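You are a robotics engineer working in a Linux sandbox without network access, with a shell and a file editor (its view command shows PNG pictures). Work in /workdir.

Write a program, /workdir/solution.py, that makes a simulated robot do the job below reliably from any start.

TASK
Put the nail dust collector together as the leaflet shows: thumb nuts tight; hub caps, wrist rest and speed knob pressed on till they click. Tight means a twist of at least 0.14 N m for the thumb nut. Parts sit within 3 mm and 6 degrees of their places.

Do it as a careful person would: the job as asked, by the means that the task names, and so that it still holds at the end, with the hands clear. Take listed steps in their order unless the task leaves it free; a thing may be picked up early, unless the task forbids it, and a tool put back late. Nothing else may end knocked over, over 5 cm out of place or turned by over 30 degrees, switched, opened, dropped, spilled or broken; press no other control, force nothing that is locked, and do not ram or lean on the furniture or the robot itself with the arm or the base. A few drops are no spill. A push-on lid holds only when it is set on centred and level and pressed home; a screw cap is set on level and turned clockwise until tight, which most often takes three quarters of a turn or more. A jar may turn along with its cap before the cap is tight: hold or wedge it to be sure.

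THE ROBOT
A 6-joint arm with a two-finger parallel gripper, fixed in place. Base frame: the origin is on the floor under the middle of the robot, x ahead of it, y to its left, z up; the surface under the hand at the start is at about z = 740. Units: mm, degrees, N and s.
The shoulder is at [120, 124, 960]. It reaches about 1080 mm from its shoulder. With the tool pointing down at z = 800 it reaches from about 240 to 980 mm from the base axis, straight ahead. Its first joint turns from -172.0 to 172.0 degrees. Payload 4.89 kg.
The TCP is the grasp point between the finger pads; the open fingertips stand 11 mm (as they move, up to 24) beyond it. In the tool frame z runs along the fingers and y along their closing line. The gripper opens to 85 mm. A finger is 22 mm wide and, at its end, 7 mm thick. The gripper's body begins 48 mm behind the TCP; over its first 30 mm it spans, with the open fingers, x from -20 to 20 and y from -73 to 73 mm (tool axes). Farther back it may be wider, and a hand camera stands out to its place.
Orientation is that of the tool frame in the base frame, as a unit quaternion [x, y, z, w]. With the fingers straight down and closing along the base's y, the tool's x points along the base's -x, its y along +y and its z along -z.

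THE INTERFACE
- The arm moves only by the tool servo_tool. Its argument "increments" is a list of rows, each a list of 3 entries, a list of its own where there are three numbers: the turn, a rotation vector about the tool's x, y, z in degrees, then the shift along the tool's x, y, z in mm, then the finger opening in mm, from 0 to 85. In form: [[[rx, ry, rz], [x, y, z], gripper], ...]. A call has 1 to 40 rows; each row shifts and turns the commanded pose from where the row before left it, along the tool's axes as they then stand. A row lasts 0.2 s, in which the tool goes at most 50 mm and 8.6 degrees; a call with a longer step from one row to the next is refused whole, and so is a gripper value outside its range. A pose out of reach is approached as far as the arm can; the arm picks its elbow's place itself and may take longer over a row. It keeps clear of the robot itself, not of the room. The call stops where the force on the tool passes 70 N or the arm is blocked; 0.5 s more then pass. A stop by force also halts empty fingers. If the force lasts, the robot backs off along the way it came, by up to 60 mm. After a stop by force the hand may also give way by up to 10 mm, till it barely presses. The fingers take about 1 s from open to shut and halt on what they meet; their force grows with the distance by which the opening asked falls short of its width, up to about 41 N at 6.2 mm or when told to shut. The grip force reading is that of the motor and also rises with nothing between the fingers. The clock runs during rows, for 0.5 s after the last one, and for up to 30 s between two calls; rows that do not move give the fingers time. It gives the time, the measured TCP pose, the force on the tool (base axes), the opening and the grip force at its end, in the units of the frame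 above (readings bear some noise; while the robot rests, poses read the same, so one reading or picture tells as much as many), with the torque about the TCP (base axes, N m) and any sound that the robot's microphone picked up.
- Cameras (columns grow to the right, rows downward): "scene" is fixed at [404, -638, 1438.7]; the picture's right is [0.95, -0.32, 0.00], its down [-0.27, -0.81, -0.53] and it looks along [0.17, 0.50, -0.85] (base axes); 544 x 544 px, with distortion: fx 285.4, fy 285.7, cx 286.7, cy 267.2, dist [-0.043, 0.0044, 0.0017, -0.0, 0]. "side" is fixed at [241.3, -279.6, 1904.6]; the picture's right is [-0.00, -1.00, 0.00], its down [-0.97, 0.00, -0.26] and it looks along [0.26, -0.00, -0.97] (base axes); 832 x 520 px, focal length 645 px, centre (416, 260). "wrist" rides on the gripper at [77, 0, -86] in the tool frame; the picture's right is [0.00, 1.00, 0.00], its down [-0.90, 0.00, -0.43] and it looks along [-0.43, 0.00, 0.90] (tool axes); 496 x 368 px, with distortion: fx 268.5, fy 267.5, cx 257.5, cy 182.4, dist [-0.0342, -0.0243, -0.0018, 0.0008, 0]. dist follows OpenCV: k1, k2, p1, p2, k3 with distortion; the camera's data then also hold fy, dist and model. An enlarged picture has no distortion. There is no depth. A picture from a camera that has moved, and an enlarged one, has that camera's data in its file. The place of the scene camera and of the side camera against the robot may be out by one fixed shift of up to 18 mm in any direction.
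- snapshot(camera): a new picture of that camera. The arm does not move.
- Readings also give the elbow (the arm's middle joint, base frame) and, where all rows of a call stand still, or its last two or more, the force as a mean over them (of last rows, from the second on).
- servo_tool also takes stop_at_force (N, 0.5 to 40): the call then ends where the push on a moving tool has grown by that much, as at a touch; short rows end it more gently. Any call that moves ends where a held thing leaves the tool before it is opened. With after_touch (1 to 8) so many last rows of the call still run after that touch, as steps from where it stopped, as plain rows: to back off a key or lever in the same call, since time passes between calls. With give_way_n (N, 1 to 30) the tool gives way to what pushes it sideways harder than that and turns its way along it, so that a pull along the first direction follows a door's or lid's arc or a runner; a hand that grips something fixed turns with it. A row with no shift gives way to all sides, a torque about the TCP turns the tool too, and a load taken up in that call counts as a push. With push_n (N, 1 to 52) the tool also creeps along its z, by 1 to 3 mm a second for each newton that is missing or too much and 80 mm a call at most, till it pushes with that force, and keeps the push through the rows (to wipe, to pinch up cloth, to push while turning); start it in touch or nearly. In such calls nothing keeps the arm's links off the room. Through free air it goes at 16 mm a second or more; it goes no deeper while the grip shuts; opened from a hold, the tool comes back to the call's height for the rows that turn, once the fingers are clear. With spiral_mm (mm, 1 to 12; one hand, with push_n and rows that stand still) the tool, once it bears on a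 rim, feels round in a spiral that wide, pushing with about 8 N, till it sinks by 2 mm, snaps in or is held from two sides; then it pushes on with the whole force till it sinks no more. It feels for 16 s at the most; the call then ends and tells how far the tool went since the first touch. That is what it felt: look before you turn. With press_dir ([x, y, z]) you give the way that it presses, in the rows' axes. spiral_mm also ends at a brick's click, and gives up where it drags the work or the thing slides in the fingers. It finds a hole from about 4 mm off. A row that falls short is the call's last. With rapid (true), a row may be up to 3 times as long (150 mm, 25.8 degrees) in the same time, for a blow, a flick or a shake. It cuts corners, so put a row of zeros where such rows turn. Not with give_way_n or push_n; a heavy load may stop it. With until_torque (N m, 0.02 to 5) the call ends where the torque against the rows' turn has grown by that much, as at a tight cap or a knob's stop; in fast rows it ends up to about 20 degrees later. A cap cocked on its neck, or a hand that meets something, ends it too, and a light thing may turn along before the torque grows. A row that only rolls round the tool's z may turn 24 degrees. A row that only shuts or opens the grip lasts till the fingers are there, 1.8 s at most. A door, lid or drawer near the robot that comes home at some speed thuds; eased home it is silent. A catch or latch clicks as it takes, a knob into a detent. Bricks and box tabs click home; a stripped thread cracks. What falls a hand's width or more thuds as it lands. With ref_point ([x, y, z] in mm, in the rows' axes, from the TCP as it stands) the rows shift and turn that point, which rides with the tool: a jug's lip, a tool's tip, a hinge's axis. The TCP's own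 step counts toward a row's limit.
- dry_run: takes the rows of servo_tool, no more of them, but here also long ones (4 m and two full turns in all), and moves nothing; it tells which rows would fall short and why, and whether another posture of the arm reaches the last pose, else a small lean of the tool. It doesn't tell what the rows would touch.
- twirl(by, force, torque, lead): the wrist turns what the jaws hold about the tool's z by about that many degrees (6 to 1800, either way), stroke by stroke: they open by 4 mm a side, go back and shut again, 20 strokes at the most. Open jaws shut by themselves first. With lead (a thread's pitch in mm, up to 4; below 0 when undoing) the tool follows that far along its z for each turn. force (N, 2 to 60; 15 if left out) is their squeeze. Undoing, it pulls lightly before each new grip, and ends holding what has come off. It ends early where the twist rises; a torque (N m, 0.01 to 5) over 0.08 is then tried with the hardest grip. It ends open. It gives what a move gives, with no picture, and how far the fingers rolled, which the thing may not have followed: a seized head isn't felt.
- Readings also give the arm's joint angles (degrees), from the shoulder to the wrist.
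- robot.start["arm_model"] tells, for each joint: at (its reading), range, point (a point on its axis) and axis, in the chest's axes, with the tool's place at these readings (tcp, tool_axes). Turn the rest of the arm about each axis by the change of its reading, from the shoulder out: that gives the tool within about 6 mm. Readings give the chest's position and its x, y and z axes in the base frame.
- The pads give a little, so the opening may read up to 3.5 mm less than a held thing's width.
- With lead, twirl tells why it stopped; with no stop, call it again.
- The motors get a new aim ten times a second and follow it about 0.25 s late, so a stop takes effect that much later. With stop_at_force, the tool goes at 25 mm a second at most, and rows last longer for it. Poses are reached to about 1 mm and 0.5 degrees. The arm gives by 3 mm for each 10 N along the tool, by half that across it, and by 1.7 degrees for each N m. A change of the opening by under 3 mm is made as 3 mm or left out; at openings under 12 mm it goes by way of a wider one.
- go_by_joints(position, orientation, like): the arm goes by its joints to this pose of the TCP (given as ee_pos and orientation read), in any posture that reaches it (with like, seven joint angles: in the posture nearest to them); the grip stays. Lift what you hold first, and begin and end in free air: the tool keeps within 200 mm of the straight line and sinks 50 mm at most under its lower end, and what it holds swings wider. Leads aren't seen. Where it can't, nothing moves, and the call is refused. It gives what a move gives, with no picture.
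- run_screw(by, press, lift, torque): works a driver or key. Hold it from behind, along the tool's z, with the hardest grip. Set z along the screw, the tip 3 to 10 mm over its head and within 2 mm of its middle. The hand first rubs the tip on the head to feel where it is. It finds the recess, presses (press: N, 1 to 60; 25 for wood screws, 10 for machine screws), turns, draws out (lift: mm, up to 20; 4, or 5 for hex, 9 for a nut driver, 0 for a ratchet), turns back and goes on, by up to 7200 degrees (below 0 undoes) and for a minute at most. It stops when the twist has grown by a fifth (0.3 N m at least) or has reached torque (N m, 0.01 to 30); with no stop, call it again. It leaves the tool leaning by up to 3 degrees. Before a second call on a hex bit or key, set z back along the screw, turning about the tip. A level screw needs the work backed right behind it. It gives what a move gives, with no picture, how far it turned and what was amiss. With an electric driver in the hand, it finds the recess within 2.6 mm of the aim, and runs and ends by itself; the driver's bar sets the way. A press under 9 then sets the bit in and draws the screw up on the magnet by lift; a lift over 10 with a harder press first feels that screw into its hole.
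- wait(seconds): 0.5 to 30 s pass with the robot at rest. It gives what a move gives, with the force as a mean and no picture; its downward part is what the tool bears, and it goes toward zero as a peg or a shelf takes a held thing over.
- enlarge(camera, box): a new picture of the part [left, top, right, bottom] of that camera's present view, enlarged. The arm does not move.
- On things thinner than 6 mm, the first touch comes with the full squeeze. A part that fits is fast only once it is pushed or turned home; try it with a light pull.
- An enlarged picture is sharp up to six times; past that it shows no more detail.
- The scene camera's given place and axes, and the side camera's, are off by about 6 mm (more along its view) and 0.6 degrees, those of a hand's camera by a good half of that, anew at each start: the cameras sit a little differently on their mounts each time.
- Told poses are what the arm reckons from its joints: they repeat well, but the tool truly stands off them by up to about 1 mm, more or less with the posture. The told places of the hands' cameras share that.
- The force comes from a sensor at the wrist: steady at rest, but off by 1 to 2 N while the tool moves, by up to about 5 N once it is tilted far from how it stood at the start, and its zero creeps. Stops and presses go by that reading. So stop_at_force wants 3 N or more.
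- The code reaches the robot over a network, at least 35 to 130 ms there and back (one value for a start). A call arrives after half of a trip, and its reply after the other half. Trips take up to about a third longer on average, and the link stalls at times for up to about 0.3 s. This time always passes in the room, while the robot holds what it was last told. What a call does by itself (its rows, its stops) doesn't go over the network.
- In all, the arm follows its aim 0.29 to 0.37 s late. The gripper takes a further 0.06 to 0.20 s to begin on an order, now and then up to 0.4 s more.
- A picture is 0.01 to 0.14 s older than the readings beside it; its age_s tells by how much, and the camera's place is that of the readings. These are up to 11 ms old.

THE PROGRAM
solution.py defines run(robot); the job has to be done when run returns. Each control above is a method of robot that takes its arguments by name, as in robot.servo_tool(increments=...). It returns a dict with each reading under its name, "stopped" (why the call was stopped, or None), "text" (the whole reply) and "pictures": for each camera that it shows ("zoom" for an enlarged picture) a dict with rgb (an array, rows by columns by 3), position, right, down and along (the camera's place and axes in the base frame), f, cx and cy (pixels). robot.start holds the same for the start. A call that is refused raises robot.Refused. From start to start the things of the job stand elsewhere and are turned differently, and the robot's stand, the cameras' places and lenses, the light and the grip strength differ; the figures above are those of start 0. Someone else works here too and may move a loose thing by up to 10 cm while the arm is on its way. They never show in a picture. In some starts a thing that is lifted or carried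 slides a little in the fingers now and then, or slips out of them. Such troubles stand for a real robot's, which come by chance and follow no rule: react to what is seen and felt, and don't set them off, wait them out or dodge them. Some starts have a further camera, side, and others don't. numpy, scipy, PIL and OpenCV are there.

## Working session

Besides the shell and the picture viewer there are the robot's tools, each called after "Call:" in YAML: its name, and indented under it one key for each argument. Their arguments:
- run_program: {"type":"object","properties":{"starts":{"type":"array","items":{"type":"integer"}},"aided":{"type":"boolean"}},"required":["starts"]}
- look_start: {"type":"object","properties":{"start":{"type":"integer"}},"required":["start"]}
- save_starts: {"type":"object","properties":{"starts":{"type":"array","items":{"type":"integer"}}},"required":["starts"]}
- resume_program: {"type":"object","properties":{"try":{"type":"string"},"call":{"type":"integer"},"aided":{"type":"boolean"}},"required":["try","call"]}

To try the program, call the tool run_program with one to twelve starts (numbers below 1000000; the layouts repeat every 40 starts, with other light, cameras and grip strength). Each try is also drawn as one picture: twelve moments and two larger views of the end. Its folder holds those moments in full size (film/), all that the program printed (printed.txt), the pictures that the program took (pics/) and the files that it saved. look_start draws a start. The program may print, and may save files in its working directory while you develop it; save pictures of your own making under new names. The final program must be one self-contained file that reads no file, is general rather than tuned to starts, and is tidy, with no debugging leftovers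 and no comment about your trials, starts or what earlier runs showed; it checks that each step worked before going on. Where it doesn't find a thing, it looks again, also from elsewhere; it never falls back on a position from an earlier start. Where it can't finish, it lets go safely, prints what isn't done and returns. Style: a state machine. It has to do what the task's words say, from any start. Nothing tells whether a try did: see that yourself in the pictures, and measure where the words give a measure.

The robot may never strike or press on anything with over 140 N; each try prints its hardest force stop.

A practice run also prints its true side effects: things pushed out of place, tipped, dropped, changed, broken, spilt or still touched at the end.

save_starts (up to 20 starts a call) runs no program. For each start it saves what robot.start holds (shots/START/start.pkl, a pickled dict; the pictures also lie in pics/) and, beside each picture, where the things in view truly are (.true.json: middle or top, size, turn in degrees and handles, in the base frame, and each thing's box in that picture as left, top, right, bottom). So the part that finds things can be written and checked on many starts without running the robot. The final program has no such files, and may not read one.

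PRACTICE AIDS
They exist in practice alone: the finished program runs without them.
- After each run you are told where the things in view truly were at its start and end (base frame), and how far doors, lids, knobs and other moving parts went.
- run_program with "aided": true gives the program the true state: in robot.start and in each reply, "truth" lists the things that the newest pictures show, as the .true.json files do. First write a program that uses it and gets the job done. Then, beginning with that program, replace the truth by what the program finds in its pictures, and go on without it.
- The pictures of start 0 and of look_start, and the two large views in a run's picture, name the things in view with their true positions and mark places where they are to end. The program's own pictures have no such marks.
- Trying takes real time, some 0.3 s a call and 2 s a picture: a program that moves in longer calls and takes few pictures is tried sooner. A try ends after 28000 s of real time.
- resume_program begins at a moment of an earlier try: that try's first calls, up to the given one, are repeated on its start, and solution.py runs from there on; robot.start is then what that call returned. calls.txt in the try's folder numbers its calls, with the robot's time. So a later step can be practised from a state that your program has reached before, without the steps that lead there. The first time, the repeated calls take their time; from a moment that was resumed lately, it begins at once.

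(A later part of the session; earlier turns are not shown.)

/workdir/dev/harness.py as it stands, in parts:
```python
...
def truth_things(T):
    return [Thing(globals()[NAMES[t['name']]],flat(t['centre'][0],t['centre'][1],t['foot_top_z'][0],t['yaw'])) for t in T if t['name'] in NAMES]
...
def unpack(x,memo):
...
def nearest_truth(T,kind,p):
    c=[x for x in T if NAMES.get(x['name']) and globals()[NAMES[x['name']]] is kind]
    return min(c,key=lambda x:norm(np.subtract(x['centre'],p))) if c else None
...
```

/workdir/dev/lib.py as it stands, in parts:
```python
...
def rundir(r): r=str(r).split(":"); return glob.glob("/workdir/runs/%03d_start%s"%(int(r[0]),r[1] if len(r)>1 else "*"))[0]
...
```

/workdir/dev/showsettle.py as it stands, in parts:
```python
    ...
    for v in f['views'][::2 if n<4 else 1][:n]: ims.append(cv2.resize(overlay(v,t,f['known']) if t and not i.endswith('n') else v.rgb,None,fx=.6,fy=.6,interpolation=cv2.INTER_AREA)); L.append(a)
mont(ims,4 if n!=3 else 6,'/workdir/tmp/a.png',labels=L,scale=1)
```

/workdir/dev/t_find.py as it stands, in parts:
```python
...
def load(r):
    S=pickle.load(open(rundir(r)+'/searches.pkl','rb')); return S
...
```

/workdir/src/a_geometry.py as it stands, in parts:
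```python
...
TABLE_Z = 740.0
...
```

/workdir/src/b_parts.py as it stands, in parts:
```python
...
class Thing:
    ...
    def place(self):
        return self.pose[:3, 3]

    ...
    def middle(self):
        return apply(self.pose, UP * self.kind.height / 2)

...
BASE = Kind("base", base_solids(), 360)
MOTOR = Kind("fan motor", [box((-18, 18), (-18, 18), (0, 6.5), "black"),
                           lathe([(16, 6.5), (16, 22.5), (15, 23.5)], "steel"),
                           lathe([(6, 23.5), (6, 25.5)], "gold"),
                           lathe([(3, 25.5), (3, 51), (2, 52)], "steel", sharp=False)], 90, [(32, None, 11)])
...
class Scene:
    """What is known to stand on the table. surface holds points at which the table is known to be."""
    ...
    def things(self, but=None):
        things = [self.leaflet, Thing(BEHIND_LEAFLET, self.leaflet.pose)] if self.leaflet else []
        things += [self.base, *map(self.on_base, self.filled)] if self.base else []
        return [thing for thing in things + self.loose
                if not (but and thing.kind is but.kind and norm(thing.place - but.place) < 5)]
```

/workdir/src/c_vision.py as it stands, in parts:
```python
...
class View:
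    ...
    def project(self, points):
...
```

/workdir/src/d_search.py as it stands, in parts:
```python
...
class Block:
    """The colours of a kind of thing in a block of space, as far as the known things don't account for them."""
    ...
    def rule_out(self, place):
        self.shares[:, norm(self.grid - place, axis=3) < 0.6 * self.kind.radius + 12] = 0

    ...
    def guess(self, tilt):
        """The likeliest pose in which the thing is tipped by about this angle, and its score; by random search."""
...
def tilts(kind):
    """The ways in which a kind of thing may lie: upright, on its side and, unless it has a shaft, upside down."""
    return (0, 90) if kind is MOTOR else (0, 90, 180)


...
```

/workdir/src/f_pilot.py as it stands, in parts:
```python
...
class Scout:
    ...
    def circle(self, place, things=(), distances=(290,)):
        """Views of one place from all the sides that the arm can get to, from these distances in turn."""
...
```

```bash
cd /workdir && cat dev/t_find.py dev/harness.py dev/devrun.py tmp/chaos.py tmp/x4.py; cat dev/lib.py | head -60
```

```text
"""t_find.py RUN:START/IDX ...  or RUN:START (lists)"""
exec(open('/workdir/dev/lib.py').read())
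def load(r):
    S=pickle.load(open(rundir(r)+'/searches.pkl','rb')); return S
def work(a):
    r,i=a.split('/'); d=unpack(load(r)[int(i)],{}); sc=Scene(); vars(sc).update({k:v for k,v in d['scene'].items() if k!='things'}); patch=d['patch']; known=sc.things()
    start=unpack(pickle.load(open(rundir(r)+'/points.pkl','rb')).popitem()[1]['state'],{})
    H=pickle.load(open(rundir(r)+'/history.pkl','rb')); T=[x for n,h in H if d['call']-14<=n<=d['call'] for x in h]; T0=[x for n,h in H if n<26 for x in h]
    for t in truth_things(T0):
        x=nearest_truth(T,t.kind,t.middle)
        if t.kind is not BASE and (not x or norm(x['centre']-t.middle)<3) and not any(k.kind is t.kind and norm(k.place-t.place)<9 for k in known) and (x or t.kind.radius>45): known.append(t)
    scout=object.__new__(Scout); scout.scene=sc; out=''
    for kind in set(scout.missing()):
        c=[x for x in T if NAMES.get(x['name']) and globals()[NAMES[x['name']]] is kind and not any(k.kind is kind and norm(k.middle-x['centre'])<8 for k in known)]
        low, high = np.subtract(patch[0][:2], patch[1]), np.add(patch[0][:2], patch[1]); t0=time.time()
        b=Block(d['views'],known,kind,(*low,TABLE_Z),(*high,TABLE_Z+130+kind.height),np.clip(kind.radius/20+3.5,4,7)); out+='%s %s true %s:'%(a,kind.name,c and (c[-1]['centre'],c[-1]['tilt']))
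        for n in range(3):
            s,g=max((b.guess(tilt) for tilt in tilts(kind)),key=lambda p:p[0]); out+=' [%.2f t%.0f e%s]'%(s,tilt_of(g.pose),'%.0f'%norm(g.middle-c[-1]['centre']) if c else g.middle.round()); b.rule_out(g.middle)
        out+=' %.0fs\n'%(time.time()-t0)
    return out.rstrip()
if __name__=='__main__':
  if '/' not in sys.argv[1]:
    for r in sys.argv[1:]: print(r,[(i,s['call'],len(s['views'])) for i,s in enumerate(load(r))])
  else:
    for o in multiprocessing.Pool(2).imap(work,sys.argv[1:]): print(o,flush=True)


# ================= development harness (not part of the final program)
import pickle, base64, zlib, time, traceback
NAMES={'dust collector base':'BASE','fan motor':'MOTOR','fan rotor':'ROTOR','fan duct':'DUCT','pleated filter':'FILTER','grille':'GRILLE','hub cap':'CAP','thumb nut':'NUT','wrist rest':'REST','speed knob':'KNOB'}
def truth_things(T):
    return [Thing(globals()[NAMES[t['name']]],flat(t['centre'][0],t['centre'][1],t['foot_top_z'][0],t['yaw'])) for t in T if t['name'] in NAMES]
KINDS={k.name:k for k in list(globals().values()) if isinstance(k,Kind)}
def _kind(name,gap=None): return KINDS[name] if name!='hand' else hand_kind(gap)
def fmt(p): return '(%.1f %.1f %.1f yaw %.1f tilt %.1f)'%(*p[:3,3],yaw_of(p),tilt_of(p))
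def pack(x):
    """objects -> plain data"""
    if isinstance(x,Kind): return ('K',x.name,next((g for g,k in _hands.items() if k is x),None))
    if isinstance(x,(Thing,Seat,Grasp,View)): return ('O',type(x).__name__,id(x),{k:pack(v) for k,v in vars(x).items() if k not in('tones','shares','clear')})
    if isinstance(x,(list,tuple)): return [pack(v) for v in x]
    if isinstance(x,dict): return {k:pack(v) for k,v in x.items()}
    return x
def unpack(x,memo):
    if isinstance(x,tuple) and x and isinstance(x[0],str) and x[0]=='K': return _kind(x[1],x[2])
    if isinstance(x,tuple) and x and isinstance(x[0],str) and x[0]=='O':
        if x[2] not in memo:
            o=object.__new__(globals()[x[1]]); memo[x[2]]=o; o.__dict__.update({k:unpack(v,memo) for k,v in x[3].items()})
            if x[1]=='View' and 'table' not in vars(o): o.table=table_colour(hues_of(o.rgb))
            if x[1]=='View' and 'hand' in vars(o): o.hiding=[Thing(o.hand.kind,o.told@inv(CAMERA))]
        return memo[x[2]]
    if isinstance(x,list): return [unpack(v,memo) for v in x]
    if isinstance(x,dict): return {k:unpack(v,memo) for k,v in x.items()}
    return x
def overlay(view,thing,others,scale=1):
    im=cv2.resize(view.rgb,None,fx=scale,fy=scale,interpolation=cv2.INTER_CUBIC).copy()
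    o=Outline(view,thing,others,0.6)
    if o.count:
        off,found=o.edges(); ok=found&(abs(off)<0.9+0.2/o.pixel)
        for p,k in zip(view.project(o.points),ok): cv2.circle(im,tuple(int(round(a)) for a in (p+.5)*scale-.5),1,(255,255,0) if k else (255,0,255),-1)
    return im
class Spy:
    def __init__(s,robot,n=0):
        s._r=robot; s.start=robot.start; s.Refused=robot.Refused; s.n=n; s.truth=robot.start.get('truth',[]); s.seen=list(s.truth); s.verbose=False; s.history=[]; s.job=None
    def __getattr__(s,name):
        def call(**kw):
            r=getattr(s._r,name)(**kw); s.n+=1
            if r.get('pictures') and 'truth' in r: s.truth=r['truth']; s.seen+=r['truth']; s.history.append((s.n,r['truth']))
            opts={k:v for k,v in kw.items() if k not in('increments','camera','box')}
            if 'ee_pos' in r and (opts or r['stopped'] or r.get('heard') or s.verbose):
                extra={k:v for k,v in r.items() if k not in STD and 'joints allow' not in k and not k.startswith('stopped')}
                j=s.job
                if j and j.arm.load and j.scene.empty:
                    P=shift(*r['ee_pos']); P[:3,:3]=Rotation.from_quat(r['orientation']).as_matrix(); extra['h']=round(float((P@j.arm.load.pose)[2,3]-TABLE_Z-j.seat.pose[2,3]),1)
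                print('   #%d %s %s z=%.1f F=%s T=%s gap=%.1f stop=%s %s'%(s.n,name,opts,r['ee_pos'][2],list(map(float,r['contact_force'])),list(map(float,r['torque'])),r['finger_gap'],(r['stopped'] or '').split('; the commanded')[0].replace('the force on the tool changed by as much as was asked','TOUCH').replace('stopped in ',''),extra))
                if name=='twirl' and s.verbose: s.text=r['text']; print('      TEXT',' | '.join(l for l in r['text'].split('\n') if l.split(':')[0] not in STD and not l.startswith('truth'))[:500])
            return r
        return call
STD={'time','ee_pos','orientation','contact_force','torque','finger_gap','grip_force','joint angles','elbow','chest position','chest axes','stopped','text','pictures','truth','mean force'}
FITS=[]; SPY=[None]; QUIET=('survey','inventory','search','find_base'); SETTLES=[]
_fit=fit
def logged_fit(views,thing,others,spread,frame=None):
    t0=time.time(); t,q=_fit(views,thing,others,spread,frame); spy=SPY[0]
    c=[x for x in spy.truth if NAMES.get(x['name']) and globals()[NAMES[x['name']]] is t.kind]; tr=''
    if c:
        mid=apply(t.pose,(0,0,t.kind.height/2)); x=min(c,key=lambda x:norm(mid-x['centre'])); tr='err %s yaw %.1f truetilt %s'%((mid-x['centre']).round(1),wrap(yaw_of(t.pose)-x['yaw'],t.kind.period) if t.kind.period else 0,x['tilt'])
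    if SPY[1] not in QUIET: print('   fit%d %s %s q=%.2f moved %s %s %.2fs'%(len(FITS),t.kind.name,fmt(t.pose),q,steps_of(inv(thing.pose)@t.pose).round(1),tr,time.time()-t0))
    if SPY[1] not in QUIET: FITS.append(pack(dict(views=list(views),thing=thing,others=list(others),spread=spread,frame=frame,result=t,q=q,truth=spy.truth,call=spy.n,state=SPY[1] if len(SPY)>1 else '')))
    return t,q
def save_state(job):
    return pack(dict(job={k:v for k,v in vars(job).items() if k not in('arm','scene','eye','pilot','scout','robot','views')},scene=dict(vars(job.scene)),mount=job.eye.mount,load=job.arm.load,opening=job.arm.opening,aim=job.arm.aim))
def load_state(job,d):
    d=unpack(d,{}); vars(job).update(d['job']); vars(job.scene).update(d['scene']); job.eye.mount=d['mount']; job.arm.load=d['load']; job.arm.opening=d['opening']; job.arm.aim=d['aim']

def nearest_truth(T,kind,p):
    c=[x for x in T if NAMES.get(x['name']) and globals()[NAMES[x['name']]] is kind]
    return min(c,key=lambda x:norm(np.subtract(x['centre'],p))) if c else None
_settle=settle
def logged_settle(views,kind,middle,known):
    DEBUG.clear(); t0=time.time(); r=_settle(views,kind,middle,known); spy=SPY[0]
    T=[x for n,h in spy.history[-len(views):] for x in h] if views else []; x=nearest_truth(T,kind,middle)
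    print('   settle%d %s n=%d at %s ->'%(len(SETTLES),kind.name,len(views),middle.round()),'tilt %.0f z %.0f'%(tilt_of(r.pose),r.bottom-TABLE_Z) if r else None,
          'true tilt %s err %s'%(x['tilt'],((r.middle if r else middle)-x['centre']).round(1)) if x else 'no truth',' '.join('%d:%.2f/%.2f'%(d[0],d[2],d[4][1]) for d in sorted([d for d in DEBUG if d[1]==4],key=lambda d:-d[4][0])[:3]),'%.0fs'%(time.time()-t0))
    SETTLES.append(pack(dict(views=list(views),kind=kind,middle=middle,known=known,truth=x,result=r,call=spy.n)))
    return r

def truth_line(spy,kind):
    return ['%s c=%s yaw=%s tilt=%s'%(x['name'],x['centre'],x['yaw'],x['tilt']) for x in spy.truth if NAMES.get(x['name']) and globals()[NAMES[x['name']]].name==kind.name]
REAL=2700
def run(robot):
    global fit,print,settle
    import builtins; log=open('log.txt','w',buffering=1); print=lambda *a: builtins.print(*a,file=log)
    fit=logged_fit; settle=logged_settle
    blob=pickle.loads(zlib.decompress(base64.b64decode(RESUME))) if RESUME else None
    spy=Spy(robot,blob['call'] if blob else 0); SPY[:]=[spy,'']
    if blob: spy.start=dict(blob['start'],**{k:v for k,v in robot.start.items() if k!='pictures'}); spy.start.update(blob['readings'])
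    job=Job(spy); state=job.survey
    if blob: load_state(job,blob['state']); state=getattr(job,blob['next'])
    p=robot.start if not blob else blob['start']
    small=dict(p,pictures={'wrist':dict(p['pictures']['wrist'],rgb=np.zeros_like(p['pictures']['wrist']['rgb'])+(np.exp(inv(HUES)@job.eye.lens.table)-12).round().astype(np.uint8))}); small.pop('truth',None); small.pop('text',None)
    points={}; t0=time.time(); setbacks=0; searches=[]
    take=job.scout.take_stock
    def take_stock(views,patch):
        seats=job.scene.empty
        before=pack(dict(views=list(views),patch=patch,scene=dict(vars(job.scene)),todo=list(seats),call=spy.n,truth=spy.seen[-150:],whereabouts=job.whereabouts))
        r=take(views,patch); searches.append(before)
        print('   stock',len(job.scene.loose),'of',len(seats)); return r
    job.scout.take_stock=take_stock
    try:
        while state:
            SPY[1]=state.__name__
            points[spy.n,state.__name__]=dict(call=spy.n,next=state.__name__,state=save_state(job),start=small,readings={k:v for k,v in job.arm.reply.items() if k not in('truth','text','pictures')})
            print('#%d %s %s t=%.0f real=%.0f'%(spy.n,state.__name__,job.scene.empty[0].kind.name if job.scene.empty else '',job.arm.reply['time'],time.time()-t0), 'height %.1f'%job.height() if job.arm.load and state.__name__ in('press','screw','release') else '', 'lean %d'%job.grasp.lean if state.__name__=='set_down' else '')
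            setbacks+=state.__name__=='recover'
            if STOP and STOP(job,state): break
            if setbacks>SETBACKS or time.time()-t0>REAL: print('DEV ABORT'); break
            spy.job=job
            state=job.step(state)
    except Exception: print(traceback.format_exc()); builtins.print(traceback.format_exc()[-300:])
    builtins.print('END #%d'%spy.n,SPY[1],'left',len(job.scene.empty),'setbacks',setbacks)
    pickle.dump(SETTLES,open('settles.pkl','wb')); pickle.dump(points,open('points.pkl','wb')); pickle.dump(FITS,open('fits.pkl','wb')); pickle.dump(searches,open('searches.pkl','wb')); pickle.dump(spy.history,open('history.pkl','wb'))

import random
C=dict(plan={},fails=0,order=[],rng=None)
def say(job,kind,note):
    print('CHAOS',note,kind.name)
def do_drop(job,mode):
    arm,seat,rng=job.arm,job.seat,C['rng']; kind=arm.load.kind
    target=job.pilot.best_setting(job.scene.on_base(seat).pose,arm.load,job.grasp.width,seat.hover); job.setting=inv(job.scene.base.pose)@target
    gap=max(14,job.grasp.width+8)
    if mode in('side','flip'):
        tool=job.pilot.free_spot(arm.held,arm.pose,job.grasp.width); p=(tool@arm.load.pose)[:3,3]; b=arm.kinematics.polar(p)[1]
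        goals=[hand_down(p+UP*(kind.radius*(kind is not REST)+h),b+y,78) if kind is not REST else hand_down(p+UP*(h+30),b+y,0)@turn(x=78) for h in (35,60,90,130) for y in (0,30,-30,60,-60,90,-90,180)]
        goal=next(g for g in goals if job.pilot.room(g,job.scene.things(),gap,arm.load)>15); job.pilot.travel(goal)
        held=arm.held; arm.load=None; arm.set_fingers(gap+20); arm.slide(arm.pose@shift(z=-25)); arm.load=Thing(kind,inv(arm.pose)@held.pose); raise Slip('tumbled')
    send=arm.send
    def cut(rows,**o):
        k=int(len(rows)*(rng.uniform(.2,.9) if mode=='carry' else rng.uniform(.72,.95))); rows=rows[:k]+[[r[0],r[1],gap] for r in rows[k:k+4]]; load=arm.load; arm.load=None; arm.opening=gap
        send(rows); arm.load=load
    arm.send=cut
    try: job.pilot.travel(job.tool_at(seat.hover))
    finally: del arm.send
    raise Slip('dropped')
_carry=Job.carry; _inv=Job.inventory; _recover=Job.recover; _grasp=Pilot.best_grasp; _pick=Job.pick; _book=Job.book; _search=Job.search
def inventory(s):
    r=_inv(s); S=s.scene.empty; C['rng']=rng=random.Random(int(abs(s.scene.base.place[0]*1000))); plan=PLAN(rng)
    C['order']=list(S); s.scene.empty=[S[i] for i,m in plan]; C['plan']={id(S[i]):m for i,m in plan}; print('PLAN',plan); s.patience=5000
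    for kind in PARTS:
        n=sum(x.kind is kind for x in s.scene.empty)
        C.setdefault('idle',[]).extend([p for p in s.scene.loose if p.kind is kind][n:])
    s.scene.loose=[p for p in s.scene.loose if p not in C['idle']]
    things=s.scene.things; s.scene.things=lambda but=None:things(but)+C['idle']
    return r
def carry(s):
    mode=C['plan'].pop(id(s.seat),None)
    if not mode: return _carry(s)
    say(s,s.arm.load.kind,mode)
    if mode=='base':
        rng=C['rng']; s.scene.base.pose=shift(*70*heading(rng.uniform(90,270)))@s.scene.base.pose@turn(z=rng.uniform(-15,15)); return _carry(s)
    do_drop(s,mode)
def best_grasp(s,part,suits=lambda *a:True):
    if s.scene.empty and C['plan'].get(id(s.scene.empty[0]))=='flip' and part.kind is s.scene.empty[0].kind and part.is_on_table:
        things=s.scene.things(but=part)
        for lean in (38,30):
            for g in ranked([g for g in s.grasps(part,lean,18) if g.pose[2,0]<0],lambda g:s.rate(g,things)): return g
    return _grasp(s,part,suits)
def pick(s):
    print('   grasp lean %d width %d open %d flaw %.1f hand lean %.0f'%(s.grasp.lean,s.grasp.width,s.grasp.opening,s.grasp.flaw,180-tilt_of(s.grasp.pose)))
    r=_pick(s)
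    return s.carry if C['plan'].get(id(s.seat))=='flip' and s.arm.load.kind is s.seat.kind else r
def book(s,views):
    r=_book(s,views)
    if r: C['fails']=0; s.slack=[x for x in s.slack if x.kind is not NUT]
    return r
def search(s):
    C['fails']+=1
    if C['fails']>5:
        kind=s.seat.kind; print('CHAOS SKIP',kind.name); C['fails']=0; i=C['order'].index(s.seat); s.setting=s.whereabouts=None
        gone=[C['order'][j] for j in {0:(0,2,4),1:(1,3,5),2:(2,4),3:(3,5),6:range(6,13),7:range(7,13),8:range(8,13)}.get(i,(i,))]
        s.scene.empty=[x for x in s.scene.empty if x not in gone]
        for k in PARTS:
            n=sum(x.kind is k for x in s.scene.empty); idle=sorted([p for p in s.scene.loose if p.kind is k],key=lambda p:not p.is_on_table)[n:]; C['idle']+=idle; s.scene.loose=[p for p in s.scene.loose if p not in idle]
        return s.choose
    return _search(s)
Job.inventory=inventory; Job.carry=carry; Job.pick=pick; Job.book=book; Job.search=search; Pilot.best_grasp=best_grasp; Job.RUN_DOWN=200
_save=save_state
def save_state(job):
    t=vars(job.scene).pop('things',None); r=_save(job)
    if t: job.scene.things=t
    return r
_pack=pack
def pack(x): return None if callable(x) else _pack(x)

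import random
C=dict(plan={},fails=0,order=[],rng=None)
def say(job,kind,note):
    print('CHAOS',note,kind.name)
def do_drop(job,mode):
    arm,seat,rng=job.arm,job.seat,C['rng']; kind=arm.load.kind
    target=job.pilot.best_setting(job.scene.on_base(seat).pose,arm.load,job.grasp.width,seat.hover); job.setting=inv(job.scene.base.pose)@target
    gap=max(14,job.grasp.width+8)
    if mode in('side','flip'):
        tool=job.pilot.free_spot(arm.held,arm.pose,job.grasp.width); p=(tool@arm.load.pose)[:3,3]; b=arm.kinematics.polar(p)[1]
        goals=[hand_down(p+UP*(kind.radius*(kind is not REST)+h),b+y,78) if kind is not REST else hand_down(p+UP*(h+30),b+y,0)@turn(x=78) for h in (35,60,90,130) for y in (0,30,-30,60,-60,90,-90,180)]
        goal=next(g for g in goals if job.pilot.room(g,job.scene.things(),gap,arm.load)>15); job.pilot.travel(goal)
        held=arm.held; arm.load=None; arm.set_fingers(gap+20); arm.slide(arm.pose@shift(z=-25)); arm.load=Thing(kind,inv(arm.pose)@held.pose); raise Slip('tumbled')
    send=arm.send
    def cut(rows,**o):
        k=int(len(rows)*(rng.uniform(.2,.9) if mode=='carry' else rng.uniform(.72,.95))); rows=rows[:k]+[[r[0],r[1],gap] for r in rows[k:k+4]]; load=arm.load; arm.load=None; arm.opening=gap
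        send(rows); arm.load=load
    arm.send=cut
    try: job.pilot.travel(job.tool_at(seat.hover))
    finally: del arm.send
    raise Slip('dropped')
_carry=Job.carry; _inv=Job.inventory; _recover=Job.recover; _grasp=Pilot.best_grasp; _pick=Job.pick; _book=Job.book; _search=Job.search
def inventory(s):
    r=_inv(s); S=s.scene.empty; C['rng']=rng=random.Random(int(abs(s.scene.base.place[0]*1000))); plan=PLAN(rng)
    C['order']=list(S); s.scene.empty=[S[i] for i,m in plan]; C['plan']={id(S[i]):m for i,m in plan}; print('PLAN',plan); s.patience=5000
    for kind in PARTS:
        n=sum(x.kind is kind for x in s.scene.empty)
        C.setdefault('idle',[]).extend([p for p in s.scene.loose if p.kind is kind][n:])
    s.scene.loose=[p for p in s.scene.loose if p not in C['idle']]
    things=s.scene.things; s.scene.things=lambda but=None:things(but)+C['idle']
    return r
def carry(s):
    mode=C['plan'].pop(id(s.seat),None)
    if not mode: return _carry(s)
    say(s,s.arm.load.kind,mode)
    if mode=='base':
        rng=C['rng']; s.scene.base.pose=shift(*70*heading(rng.uniform(90,270)))@s.scene.base.pose@turn(z=rng.uniform(-15,15)); return _carry(s)
    do_drop(s,mode)
def best_grasp(s,part,suits=lambda *a:True):
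    if s.scene.empty and C['plan'].get(id(s.scene.empty[0]))=='flip' and part.kind is s.scene.empty[0].kind and part.is_on_table:
        things=s.scene.things(but=part)
        for lean in (38,30):
            for g in ranked([g for g in s.grasps(part,lean,18) if g.pose[2,0]<0],lambda g:s.rate(g,things)): return g
    return _grasp(s,part,suits)
def pick(s):
    print('   grasp lean %d width %d open %d flaw %.1f hand lean %.0f'%(s.grasp.lean,s.grasp.width,s.grasp.opening,s.grasp.flaw,180-tilt_of(s.grasp.pose)))
    r=_pick(s)
    return s.carry if C['plan'].get(id(s.seat))=='flip' and s.arm.load.kind is s.seat.kind else r
def book(s,views):
    r=_book(s,views)
    if r: C['fails']=0; s.slack=[x for x in s.slack if x.kind is not NUT]
    return r
def search(s):
    C['fails']+=1
    if C['fails']>5:
        kind=s.seat.kind; print('CHAOS SKIP',kind.name); C['fails']=0; i=C['order'].index(s.seat); s.setting=s.whereabouts=None
        gone=[C['order'][j] for j in {0:(0,2,4),1:(1,3,5),2:(2,4),3:(3,5),6:range(6,13),7:range(7,13),8:range(8,13)}.get(i,(i,))]
        s.scene.empty=[x for x in s.scene.empty if x not in gone]
        for k in PARTS:
            n=sum(x.kind is k for x in s.scene.empty); idle=sorted([p for p in s.scene.loose if p.kind is k],key=lambda p:not p.is_on_table)[n:]; C['idle']+=idle; s.scene.loose=[p for p in s.scene.loose if p not in idle]
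        return s.choose
    return _search(s)
Job.inventory=inventory; Job.carry=carry; Job.pick=pick; Job.book=book; Job.search=search; Pilot.best_grasp=best_grasp; Job.RUN_DOWN=200
_save=save_state
def save_state(job):
    t=vars(job.scene).pop('things',None); r=_save(job)
    if t: job.scene.things=t
    return r
_pack=pack
def pack(x): return None if callable(x) else _pack(x)
PLAN=lambda rng:[(0,rng.choice(['side','late'])),(2,'late'),(4,'flip'),(13,'flip'),(14,rng.choice(['side','late']))]
import sys,glob; sys.path.insert(0,'/workdir/dev')
for f in sorted(glob.glob('/workdir/src/[a-g]_*.py'))+['/workdir/dev/harness.py']: exec(compile(open(f).read(),f,'exec'))
from mont import mont
def rundir(r): r=str(r).split(":"); return glob.glob("/workdir/runs/%03d_start%s"%(int(r[0]),r[1] if len(r)>1 else "*"))[0]
def loadfits(r): return [unpack(f,{}) for f in pickle.load(open(rundir(r)+'/fits.pkl','rb'))]
import json
def loadview(p,mount=None,gap=85):
    d=json.load(open(p.replace('.png','.json'))); d['rgb']=cv2.imread(p)[:,:,::-1].copy(); v=View(d,np.eye(4) if mount is None else mount,table_colour(hues_of(cv2.imread(p.rsplit('/',1)[0]+'/000_wrist.png')[:,:,::-1].copy()))); v.hiding=[Thing(hand_kind(gap),v.told@inv(CAMERA))]; return v
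def surveyviews(d): return [loadview(p) for p in sorted(glob.glob(d+'/pics/*_wrist.png'))[1:7]]
```

```bash
cd /workdir && python dev/t_find.py 20:2 20:4 20:8 20:10 && python dev/t_find.py 20:2/1 20:8/1 20:10/1 20:4/1; for s in 2 4 8 10; do python dev/short.py 20:$s | head -30 | cut -c1-200; echo; done
```

```text
20:2 [(0, 26, 6), (1, 50, 6), (2, 98, 12), (3, 128, 6), (4, 158, 6), (5, 304, 6)]
20:4 [(0, 26, 6), (1, 52, 6), (2, 132, 6), (3, 190, 6), (4, 226, 6), (5, 256, 6), (6, 292, 6), (7, 342, 6), (8, 375, 6), (9, 406, 6), (10, 437, 6), (11, 468, 6)]
20:8 [(0, 26, 6), (1, 60, 5), (2, 108, 11), (3, 163, 6), (4, 200, 6), (5, 254, 6), (6, 290, 6), (7, 326, 6), (8, 382, 6), (9, 418, 6), (10, 454, 6), (11, 510, 6), (12, 558, 12), (13, 604, 17), (14, 635, 6), (15, 683, 12), (16, 729, 17), (17, 760, 6), (18, 808, 12), (19, 854, 17), (20, 885, 6), (21, 933, 12), (22, 979, 17), (23, 1015, 6)]
20:10 [(0, 24, 6), (1, 50, 6), (2, 102, 12), (3, 132, 6), (4, 174, 6), (5, 216, 6), (6, 258, 6), (7, 313, 6), (8, 349, 6), (9, 385, 6), (10, 421, 6), (11, 477, 6), (12, 523, 12), (13, 567, 17), (14, 598, 6), (15, 644, 12), (16, 688, 17), (17, 721, 6), (18, 767, 12)]
20:2/1 fan motor true ([707.0, -372.0, 782.0], 17): [0.40 t88 e272] [0.33 t4 e293] [0.31 t10 e300] 5s
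20:8/1 fan motor true ([620.0, -420.0, 783.0], 17): [0.33 t78 e227] [0.31 t96 e198] [0.29 t6 e247] 5s
20:10/1 fan motor true ([440.0, -459.0, 756.0], 97): [0.39 t82 e252] [0.37 t115 e334] [0.37 t90 e310] 5s
20:4/1 fan motor true ([485.0, -340.0, 766.0], 0): [0.62 t4 e2] [0.41 t84 e238] [0.37 t106 e234] 4s
20:4/1 speed knob true []: [0.48 t89 e[ 236. -372.  803.]] [0.48 t163 e[ 239. -394.  825.]] [0.48 t88 e[ 237. -328.  753.]] 3s
 |survey |calibrate f0B q.32 ERR[2.1 0.4 0 y-0.2 t0] mv[-2 0.5 0 -0 -0 -1.1] |inventory st15/15
  !! PLAN [(0, 'late'), (2, 'late'), (4, 'flip'), (13, 'flip'), (14, 'side')]
#26 fan motor t=50 |locate |pick |carry
  !! CHAOS late fan motor
  !! carry: dropped |recover |search st4/5
  !! settle0 fan motor n=6 at [ 547. -131. 766.] -> None true tilt 0 err [ 5.750e+01 2.011e+02 -1.000e-01] 90:0.19/0.04 90:0.17/0.25 17s
  !! settle1 fan motor n=6 at [ 562. -160. 775.] -> None true tilt 0 err [ 71.9 172.4 8.6] 90:0.36/0.04 90:0.00/0.00 8s
  !! settle2 fan motor n=6 at [ 707. -133. 825.] -> None true tilt 17 err [ -0.3 239.2 43.3] 90:0.06/0.30 90:0.11/0.71 7s st5/5
  !! settle3 fan motor n=6 at [ 490. -331. 766.] -> tilt 0 z 0 true tilt 0 err [0.7 0.7 0. ] 0:0.59/0.67 90:0.27/0.26 6s
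#110 fan motor t=283 |locate ERR[0.1 0.5 0 y-2.4 t0]
  !! locate: the fan motor isn't where it was seen |recover |search st5/5
  !! settle4 fan motor n=6 at [ 491. -331. 766.] -> tilt 0 z 0 true tilt 0 err [0.7 0.6 0. ] 0:0.63/0.76 90:0.17/0.12 6s
#140 fan motor t=350 |locate
  !! locate: the fan motor isn't where it was seen |recover |search st5/5
  !! settle5 fan motor n=6 at [ 491. -331. 766.] -> tilt 0 z 0 true tilt 0 err [0.7 0.7 0. ] 0:0.58/0.77 90:0.20/0.13 6s
#170 fan motor t=417 |locate |pick |carry |align |insert <TOUCH h17.2> <push10 spiral  h14.7> <push4  h14.9> |align |insert <TOUCH h16.5> <push10 spiral  h15.2> <push4  h15.5>
  !! insert: the fan motor doesn't go in |recover |set_down lean 0 <TOUCH h-11.5>
#200 fan motor t=505 |locate |pick |carry |align |insert <TOUCH h17.5> <push10 spiral  h14.6> <push4  h14.7> ERR[0.4 1.2 0 y-0.4 t1] |align |insert <TOUCH h17.1> <push10 spiral  h14.7> <push4  h14.9>
  !! insert: the fan motor doesn't go in |recover |set_down lean 0 <TOUCH h-11.3>
#230 fan motor t=584 |locate |pick |carry |align |insert <TOUCH h17.6> <push10 spiral  h15.1> <push4  h15.3> |align |insert <TOUCH h17.2> <push10 spiral it sank and bears again, or is held from two si
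  !! insert: the fan motor doesn't go in |recover |set_down lean 0 <TOUCH h-11.8>
#260 fan motor t=657 |locate |pick |carry |align |insert <TOUCH h6.6> <push10 spiral it sank and bears again, or is held from two sides h0.6> <push4  h0.6> |release height 0.6 |check
#280 fan rotor t=697 |locate |pick |carry
  !! CHAOS late fan rotor
  !! carry: dropped |recover |search st4/4
  !! settle6 fan rotor n=5 at [ 632. -553. 749.] -> tilt 0 z 0 true tilt 0 err [0.5 0.9 0. ] 0:0.71/0.81 90:0.07/0.28 9s
#314 fan rotor t=777 |locate |pick |carry |align |insert <TOUCH h-0.9> |release height -0.9 |check
#332 hub cap t=818 |locate |pick g(38 18 36 0.0 38) f51 q.52 mv[-0.2 -3.2 0 -0 -0 -0] ERR[-0.3 -2.4 0.5 y0.0 t0] |carry
  !! CHAOS flip hub cap
  !! Traceback (most recent call last):

 |survey |calibrate f0B q.44 mv[0.3 -2.6 0 0 -0 -0.1] |inventory st15/15
  !! PLAN [(0, 'side'), (2, 'late'), (4, 'flip'), (13, 'flip'), (14, 'late')]
#26 fan motor t=48 |locate |pick |carry
  !! CHAOS side fan motor
  !! carry: tumbled |recover |search st5/5
  !! settle0 fan motor n=6 at [ 486. -340. 766.] -> tilt 0 z 0 true tilt 0 err [ 0.9 -0.1 0. ] 0:0.87/0.82 90:0.15/0.14 15s
#64 fan motor t=148 |locate |pick |carry |align |insert <TOUCH h0.1> |release height 0.1 |check
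#82 fan rotor t=188 |locate |pick |carry
  !! CHAOS late fan rotor
  !! carry: dropped |recover |search
#106 hub cap t=239 |locate |pick g(38 18 36 0.0 38) |carry
  !! CHAOS flip hub cap < h thud>
  !! carry: tumbled |recover |search st3/3
  !! settle1 hub cap n=6 at [ 557. -545. 747.] -> tilt 0 z 0 true tilt 0 err [0.4 0.7 0.5] 0:0.95/0.98 180:0.95/0.85 4s
#144 hub cap t=318 |locate |pick |carry |align |insert <TOUCH h1.5> |press height 1.5 <push30  h-2.8 snap> <push4  h-2.6> |release height -2.6 |check
#164 speed knob t=354 |locate |pick g(38 26 44 0.0 38) f21 q.46 |carry
  !! CHAOS flip speed knob
  !! carry: tumbled |recover |search st2/2
  !! settle2 speed knob n=6 at [ 497. -253. 748.] -> tilt 91 z -0 true tilt 88 err [-0.1 0.4 0.6] 90:0.75/0.96 90:0.74/0.96 4s
#202 speed knob t=430 |locate ERR[-0.3 0.1 0.6 y0.0 t88] |pick g(75 26 44 1.8 16) |set_down lean 75 <TOUCH h-26.8> |search st2/2
  !! settle3 speed knob n=6 at [ 437. -291. 748.] -> tilt 179 z -0 true tilt 180 err [ 0.8 -0.1 -0.3] 180:0.92/0.94 0:0.92/0.92 9s
#238 speed knob t=510 |locate ERR[1.2 -0.6 -0.3 y0.0 t180]
  !! locate: row 4 steps farther than a row can; nothing moved |recover |search st2/2
  !! settle4 speed knob n=6 at [ 437. -291. 748.] -> tilt 179 z -0 true tilt 180 err [ 0.7 -0.2 -0.4] 180:0.92/0.94 0:0.92/0.92 8s
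#268 speed knob t=580 |locate ERR[0.7 -0.4 -0.4 y0.0 t180] |pick g(135 26 44 1.1 46) |set_down lean 135 |search st2/2
  !! settle5 speed knob n=6 at [ 445. -298. 748.] -> tilt 91 z -0 true tilt 88 err [0.8 1.4 0.5] 90:0.86/0.95 90:0.77/0.94 6s
#304 speed knob t=664 |locate ERR[0.8 1.3 0.5 y0.0 t88] |pick g(45 26 44 -2.2 46) |set_down lean 45 |search
  !! search: there is no clear way for the arm |recover |search
  !! CHAOS SKIP speed knob
#318 wrist rest t=703 |locate |pick |carry

 |survey |calibrate f0B q.40 mv[3.1 -0.5 0 0 -0 0] |inventory st15/15
  !! PLAN [(0, 'late'), (2, 'late'), (4, 'flip'), (13, 'flip'), (14, 'late')]
#26 fan motor t=49 |locate mv[1.1 -2.3 -0 0 0 -0] |pick g(22 26 44 0.0 22) |set_down lean 22 <TOUCH h-11.9>
#38 fan motor t=94 |locate |pick |carry
  !! CHAOS late fan motor
  !! carry: dropped |recover |search st4/5
  !! settle0 fan motor n=6 at [ 678. -222. 792.] -> None true tilt 17 err [ 57.9 198.2 9. ] 180:0.26/0.80 0:0.15/0.17 13s
  !! settle1 fan motor n=6 at [ 682. -222. 850.] -> None true tilt 17 err [ 62.2 197.8 67.4] 90:0.12/0.44 180:0.19/0.75 8s
  !! settle2 fan motor n=6 at [ 684. -239. 864.] -> None true tilt 17 err [ 63.8 181.1 80.7] 180:0.31/0.75 90:0.18/0.66 6s st5/5
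  !! settle3 fan motor n=6 at [ 410. -491. 766.] -> tilt 0 z 0 true tilt 0 err [0.6 1. 0. ] 0:0.79/0.80 90:0.26/0.19 6s
#120 fan motor t=292 |locate |pick |carry |align |insert <TOUCH h17.4> <push10 spiral it sank and bears again, or is held from two sides h-0.1> <push4  h-0.1> |release height -0.1 |check
#139 fan rotor t=332 |locate f14 q.61 |pick f15 q.62 |carry
  !! CHAOS late fan rotor < h thud>
  !! carry: dropped |recover |search st4/4
  !! settle4 fan rotor n=5 at [ 545. -620. 749.] -> None true tilt 0 err [0.3 2. 0. ] 180:0.30/0.65 0:0.30/0.50 8s
  !! settle5 fan rotor n=6 at [ 652. -402. 766.] -> tilt 159 z 12 true tilt 160 err [-0.1 0.6 1.1] 180:0.69/0.98 0:0.41/0.83 10s
#185 fan rotor t=440 |locate
  !! locate: the fan rotor can't be reached |recover |search st4/4
  !! settle6 fan rotor n=5 at [ 545. -620. 749.] -> tilt 0 z 0 true tilt 0 err [0.2 1.6 0. ] 0:0.68/0.84 90:0.14/0.28 10s
#210 fan rotor t=526 |locate f16 q.58 |pick f17 q.53 |carry |align f18 q.64 |insert |release height -1.2 |check f23 q.54
#228 hub cap t=568 |locate ERR[-0.8 2.4 0.5 y0.0 t0] |pick g(38 18 36 0.0 38) ERR[-1.5 2.4 -0.5 y0.0 t0] |carry
  !! CHAOS flip hub cap < h thud>
  !! carry: tumbled |recover |search st3/3
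  !! settle7 hub cap n=6 at [ 472. -545. 747.] -> tilt 179 z -1 true tilt 180 err [ 0.7 1. -0. ] 180:0.96/0.93 0:0.96/0.87 7s
#266 hub cap t=648 |locate ERR[0.8 0.8 -0 y0.0 t180] |pick g(165 18 36 1.1 16) |set_down lean 165 <TOUCH h-39.9> |search st3/3
  !! settle8 hub cap n=6 at [ 452. -550. 747.] -> tilt 179 z -0 true tilt 180 err [0.5 0.7 0.5] 180:0.92/0.93 0:0.93/0.83 5s
#302 hub cap t=732 |locate ERR[0.5 0.5 0.5 y0.0 t180] |pick g(150 18 36 1.1 29) |set_down lean 150 <TOUCH h-39.9> |search st3/3
  !! settle9 hub cap n=5 at [ 443. -648. 746.] -> tilt 0 z 0 true tilt 0 err [0.9 1.3 0.5] 0:0.94/0.95 180:0.95/0.83 5s
#336 hub cap t=813 |locate |pick |carry |align |insert <TOUCH h1.1> |press height 1.1 <push30  h-3.8 snap> <push4  h-3.7> |release height -3.7 |check
#356 speed knob t=851 |locate |pick g(38 26 44 0.0 38) |carry

 |survey |calibrate f0B q.34 mv[0.6 -2.5 -0 -0 -0 -0.1] mv[-1.4 -2.3 0 0 -0 -0] |inventory st15/15
  !! PLAN [(0, 'side'), (2, 'late'), (4, 'flip'), (13, 'flip'), (14, 'late')]
#24 fan motor t=49 |locate |pick |carry
  !! CHAOS side fan motor
  !! carry: tumbled |recover |search st5/5
  !! settle0 fan motor n=6 at [ 485. -270. 766.] -> None true tilt 97 err [ 45.5 188.5 10. ] 90:0.01/0.16 90:0.00/0.22 13s
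  !! settle1 fan motor n=6 at [ 438. -462. 759.] -> None true tilt 97 err [-2.3 -3.1 3.5] 180:0.48/0.84 90:0.38/0.84 8s
  !! settle2 fan motor n=4 at [ 290. -162. 766.] -> None true tilt 97 err [-150.4 296.9 9.8] 90:0.16/0.11 90:0.15/0.23 4s
  !! settle3 fan motor n=4 at [ 316. -162. 780.] -> None true tilt 97 err [-123.8 297.4 23.6] 90:0.16/0.00 90:0.05/0.00 4s st4/5
  !! settle4 fan motor n=6 at [ 439. -460. 760.] -> tilt 99 z 1 true tilt 97 err [-0.9 -0.3 -0.2] 90:0.60/0.85 90:0.06/0.08 5s
#114 fan motor t=291 |locate f4 q.38 ERR[-0.6 -1.3 -0.2 y-0.9 t97]
  !! locate: the fan motor isn't where it was seen |recover |search st5/5
  !! settle5 fan motor n=6 at [ 486. -271. 766.] -> None true tilt 97 err [ 45.5 188.5 10. ] 90:0.00/0.15 90:0.00/0.15 6s
  !! settle6 fan motor n=6 at [ 440. -459. 760.] -> tilt 99 z 0 true tilt 97 err [-0.7 -0.3 -0.5] 90:0.60/0.86 180:0.31/0.75 6s
#156 fan motor t=386 |locate f5 q.39 ERR[-0.4 -0.5 -0.5 y-2.0 t97]
  !! locate: the fan motor isn't where it was seen |recover |search st5/5
  !! settle7 fan motor n=6 at [ 485. -270. 766.] -> None true tilt 97 err [ 45.4 188.8 10. ] 180:0.20/0.18 90:0.01/0.15 9s
  !! settle8 fan motor n=6 at [ 440. -458. 760.] -> tilt 99 z 0 true tilt 97 err [-0.7 -0.3 -0.8] 180:0.62/0.86 90:0.61/0.86 12s
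#198 fan motor t=484 |locate f6 q.38 ERR[0 -0.9 -0.8 y-1.5 t97]
  !! locate: the fan motor isn't where it was seen |recover |search st5/5
  !! settle9 fan motor n=6 at [ 486. -270. 766.] -> None true tilt 97 err [ 45.5 188.7 10. ] 90:0.00/0.16 90:0.01/0.20 11s
  !! settle10 fan motor n=6 at [ 440. -459. 760.] -> tilt 99 z -0 true tilt 97 err [-0.6 -0.4 -0.9] 90:0.58/0.86 180:0.47/0.84 9s
#240 fan motor t=592 |locate f7 q.38 ERR[0.2 -1.2 -0.9 y-0.6 t97]
  !! locate: the fan motor isn't where it was seen |recover |search st5/5
  !! settle11 fan motor n=6 at [ 485. -270. 766.] -> None true tilt 97 err [ 45.5 188.5 10. ] 90:0.00/0.15 90:0.00/0.21 10s
  !! settle12 fan motor n=6 at [ 440. -459. 760.] -> tilt 99 z 0 true tilt 97 err [-0.8 -0.2 -0.7] 90:0.55/0.86 180:0.30/0.66 8s
#282 fan motor t=697 |locate f8 q.44 ERR[-0.1 -0.8 -0.7 y-0.4 t97]
  !! locate: the fan motor isn't where it was seen |recover |search
  !! CHAOS SKIP fan motor
#287 speed knob t=713 |locate |pick g(38 26 44 0.0 38) f10 q.54 |carry
Exception ignored on flushing sys.stdout:
BrokenPipeError: [Errno 32] Broken pipe
```

```bash
cd /workdir && cat > tmp/t1.py <<'E'
exec(open('/workdir/dev/t_find.py').read().split('def work')[0])
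def prep(a):
    r,i=a.split('/'); d=unpack(load(r)[int(i)],{}); sc=Scene(); vars(sc).update({k:v for k,v in d['scene'].items() if k!='things'}); patch=d['patch']; known=sc.things()
    H=pickle.load(open(rundir(r)+'/history.pkl','rb')); T=[x for n,h in H if d['call']-14<=n<=d['call'] for x in h]; T0=[x for n,h in H if n<26 for x in h]
    for t in truth_things(T0):
        x=nearest_truth(T,t.kind,t.middle)
        if t.kind is not BASE and (not x or norm(x['centre']-t.middle)<3) and not any(k.kind is t.kind and norm(k.place-t.place)<9 for k in known) and (x or t.kind.radius>45): known.append(t)
    return d,sc,patch,known,T
if __name__=='__main__':
  ims=[]
  for a in sys.argv[1:]:
    d,sc,patch,known,T=prep(a); kind=MOTOR
    c=[x for x in T if x['name']=='fan motor' and x['tilt']>5][-1]
    print(a,patch,d['whereabouts'],c['centre'],[(k.kind.name[:8],k.place[:2].round().tolist()) for k in known])
    low, high = np.subtract(patch[0][:2], patch[1]), np.add(patch[0][:2], patch[1])
    b=Block(d['views'],known,kind,(*low,TABLE_Z),(*high,TABLE_Z+130+kind.height),np.clip(kind.radius/20+3.5,4,7))
    G=[]
    for n in range(3):
        s,g=max((b.guess(tilt) for tilt in tilts(kind)),key=lambda p:p[0]); G.append(g); b.rule_out(g.middle); print(s,g.middle.round())
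    for v in d['views'][:3]:
        im=v.rgb.copy()
        for g in G: cv2.circle(im,tuple(v.project([g.middle])[0].astype(int).tolist()),14,(255,0,255),1)
        cv2.circle(im,tuple(v.project([c['centre']])[0].astype(int).tolist()),25,(0,255,0),1); ims.append(im)
  cv2.imwrite('/workdir/tmp/a.png',np.vstack([np.hstack(ims[i:i+3]) for i in range(0,len(ims),3)])[:,:,::-1])
E
python tmp/t1.py 20:2/1 20:8/1 20:10/1
```

```text
20:2/1 [array([ 669.21493363, -363.72129209,  812.        ]), 260] [ 669.21493363 -363.72129209  797.59836571] [707.0, -372.0, 782.0] [('leaflet', [860.0, -230.0]), ('stand an', [860.0, -230.0]), ('base', [655.0, -313.0]), ('wrist re', [506.0, -77.0]), ('fan roto', [495.0, -660.0]), ('speed kn', [454.0, -391.0]), ('hub cap', [816.0, -367.0]), ('fan roto', [631.0, -554.0]), ('fan moto', [490.0, -332.0]), ('fan duct', [727.0, -18.0]), ('filter', [602.0, -45.0]), ('grille', [812.0, -607.0]), ('hub cap', [822.0, -326.0]), ('thumb nu', [817.0, -202.0]), ('thumb nu', [505.0, -189.0]), ('thumb nu', [819.0, -15.0]), ('thumb nu', [819.0, -445.0])]
0.3966022070413815 [ 451. -337.  866.]
0.3257770908705355 [ 423. -329.  836.]
0.3079520967811365 [ 417. -300.  816.]
20:8/1 [array([ 630.36364581, -455.28419387,  812.        ]), 260] [ 630.36364581 -455.28419387  795.70080436] [620.0, -420.0, 783.0] [('leaflet', [836.0, -417.0]), ('stand an', [836.0, -417.0]), ('base', [604.0, -409.0]), ('wrist re', [418.0, -52.0]), ('fan roto', [434.0, -769.0]), ('hub cap', [451.0, -590.0]), ('speed kn', [520.0, -721.0]), ('fan roto', [545.0, -622.0]), ('fan moto', [409.0, -492.0]), ('fan duct', [693.0, -145.0]), ('filter', [562.0, -169.0]), ('grille', [696.0, -801.0]), ('hub cap', [442.0, -650.0]), ('thumb nu', [731.0, -345.0]), ('thumb nu', [780.0, -187.0]), ('thumb nu', [764.0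, -412.0]), ('thumb nu', [652.0, -575.0])]
0.3338550452953996 [ 407. -395.  858.]
0.3059471055969378 [ 661. -227.  801.]
0.2887341261526673 [ 379. -404.  836.]
20:10/1 [array([ 492.32043362, -367.20156945,  812.        ]), 260] [ 492.32043362 -367.20156945  840.69058053] [440.0, -459.0, 756.0] [('leaflet', [887.0, -453.0]), ('stand an', [887.0, -453.0]), ('base', [672.0, -467.0]), ('wrist re', [477.0, -215.0]), ('fan roto', [453.0, -527.0]), ('speed kn', [450.0, -734.0]), ('hub cap', [568.0, -653.0]), ('fan moto', [835.0, -404.0]), ('fan roto', [488.0, -635.0]), ('fan duct', [791.0, -90.0]), ('filter', [609.0, -136.0]), ('grille', [691.0, -788.0]), ('hub cap', [515.0, -808.0]), ('thumb nu', [786.0, -196.0]), ('thumb nu', [549.0, -339.0]), ('thumb nu', [685.0, -270.0]), ('thumb nu', [795.0, -750.0])]
0.39013835079476894 [ 272. -307.  866.]
0.3656538949067868 [ 290. -161.  759.]
0.37432385670528934 [ 296. -188.  797.]
```

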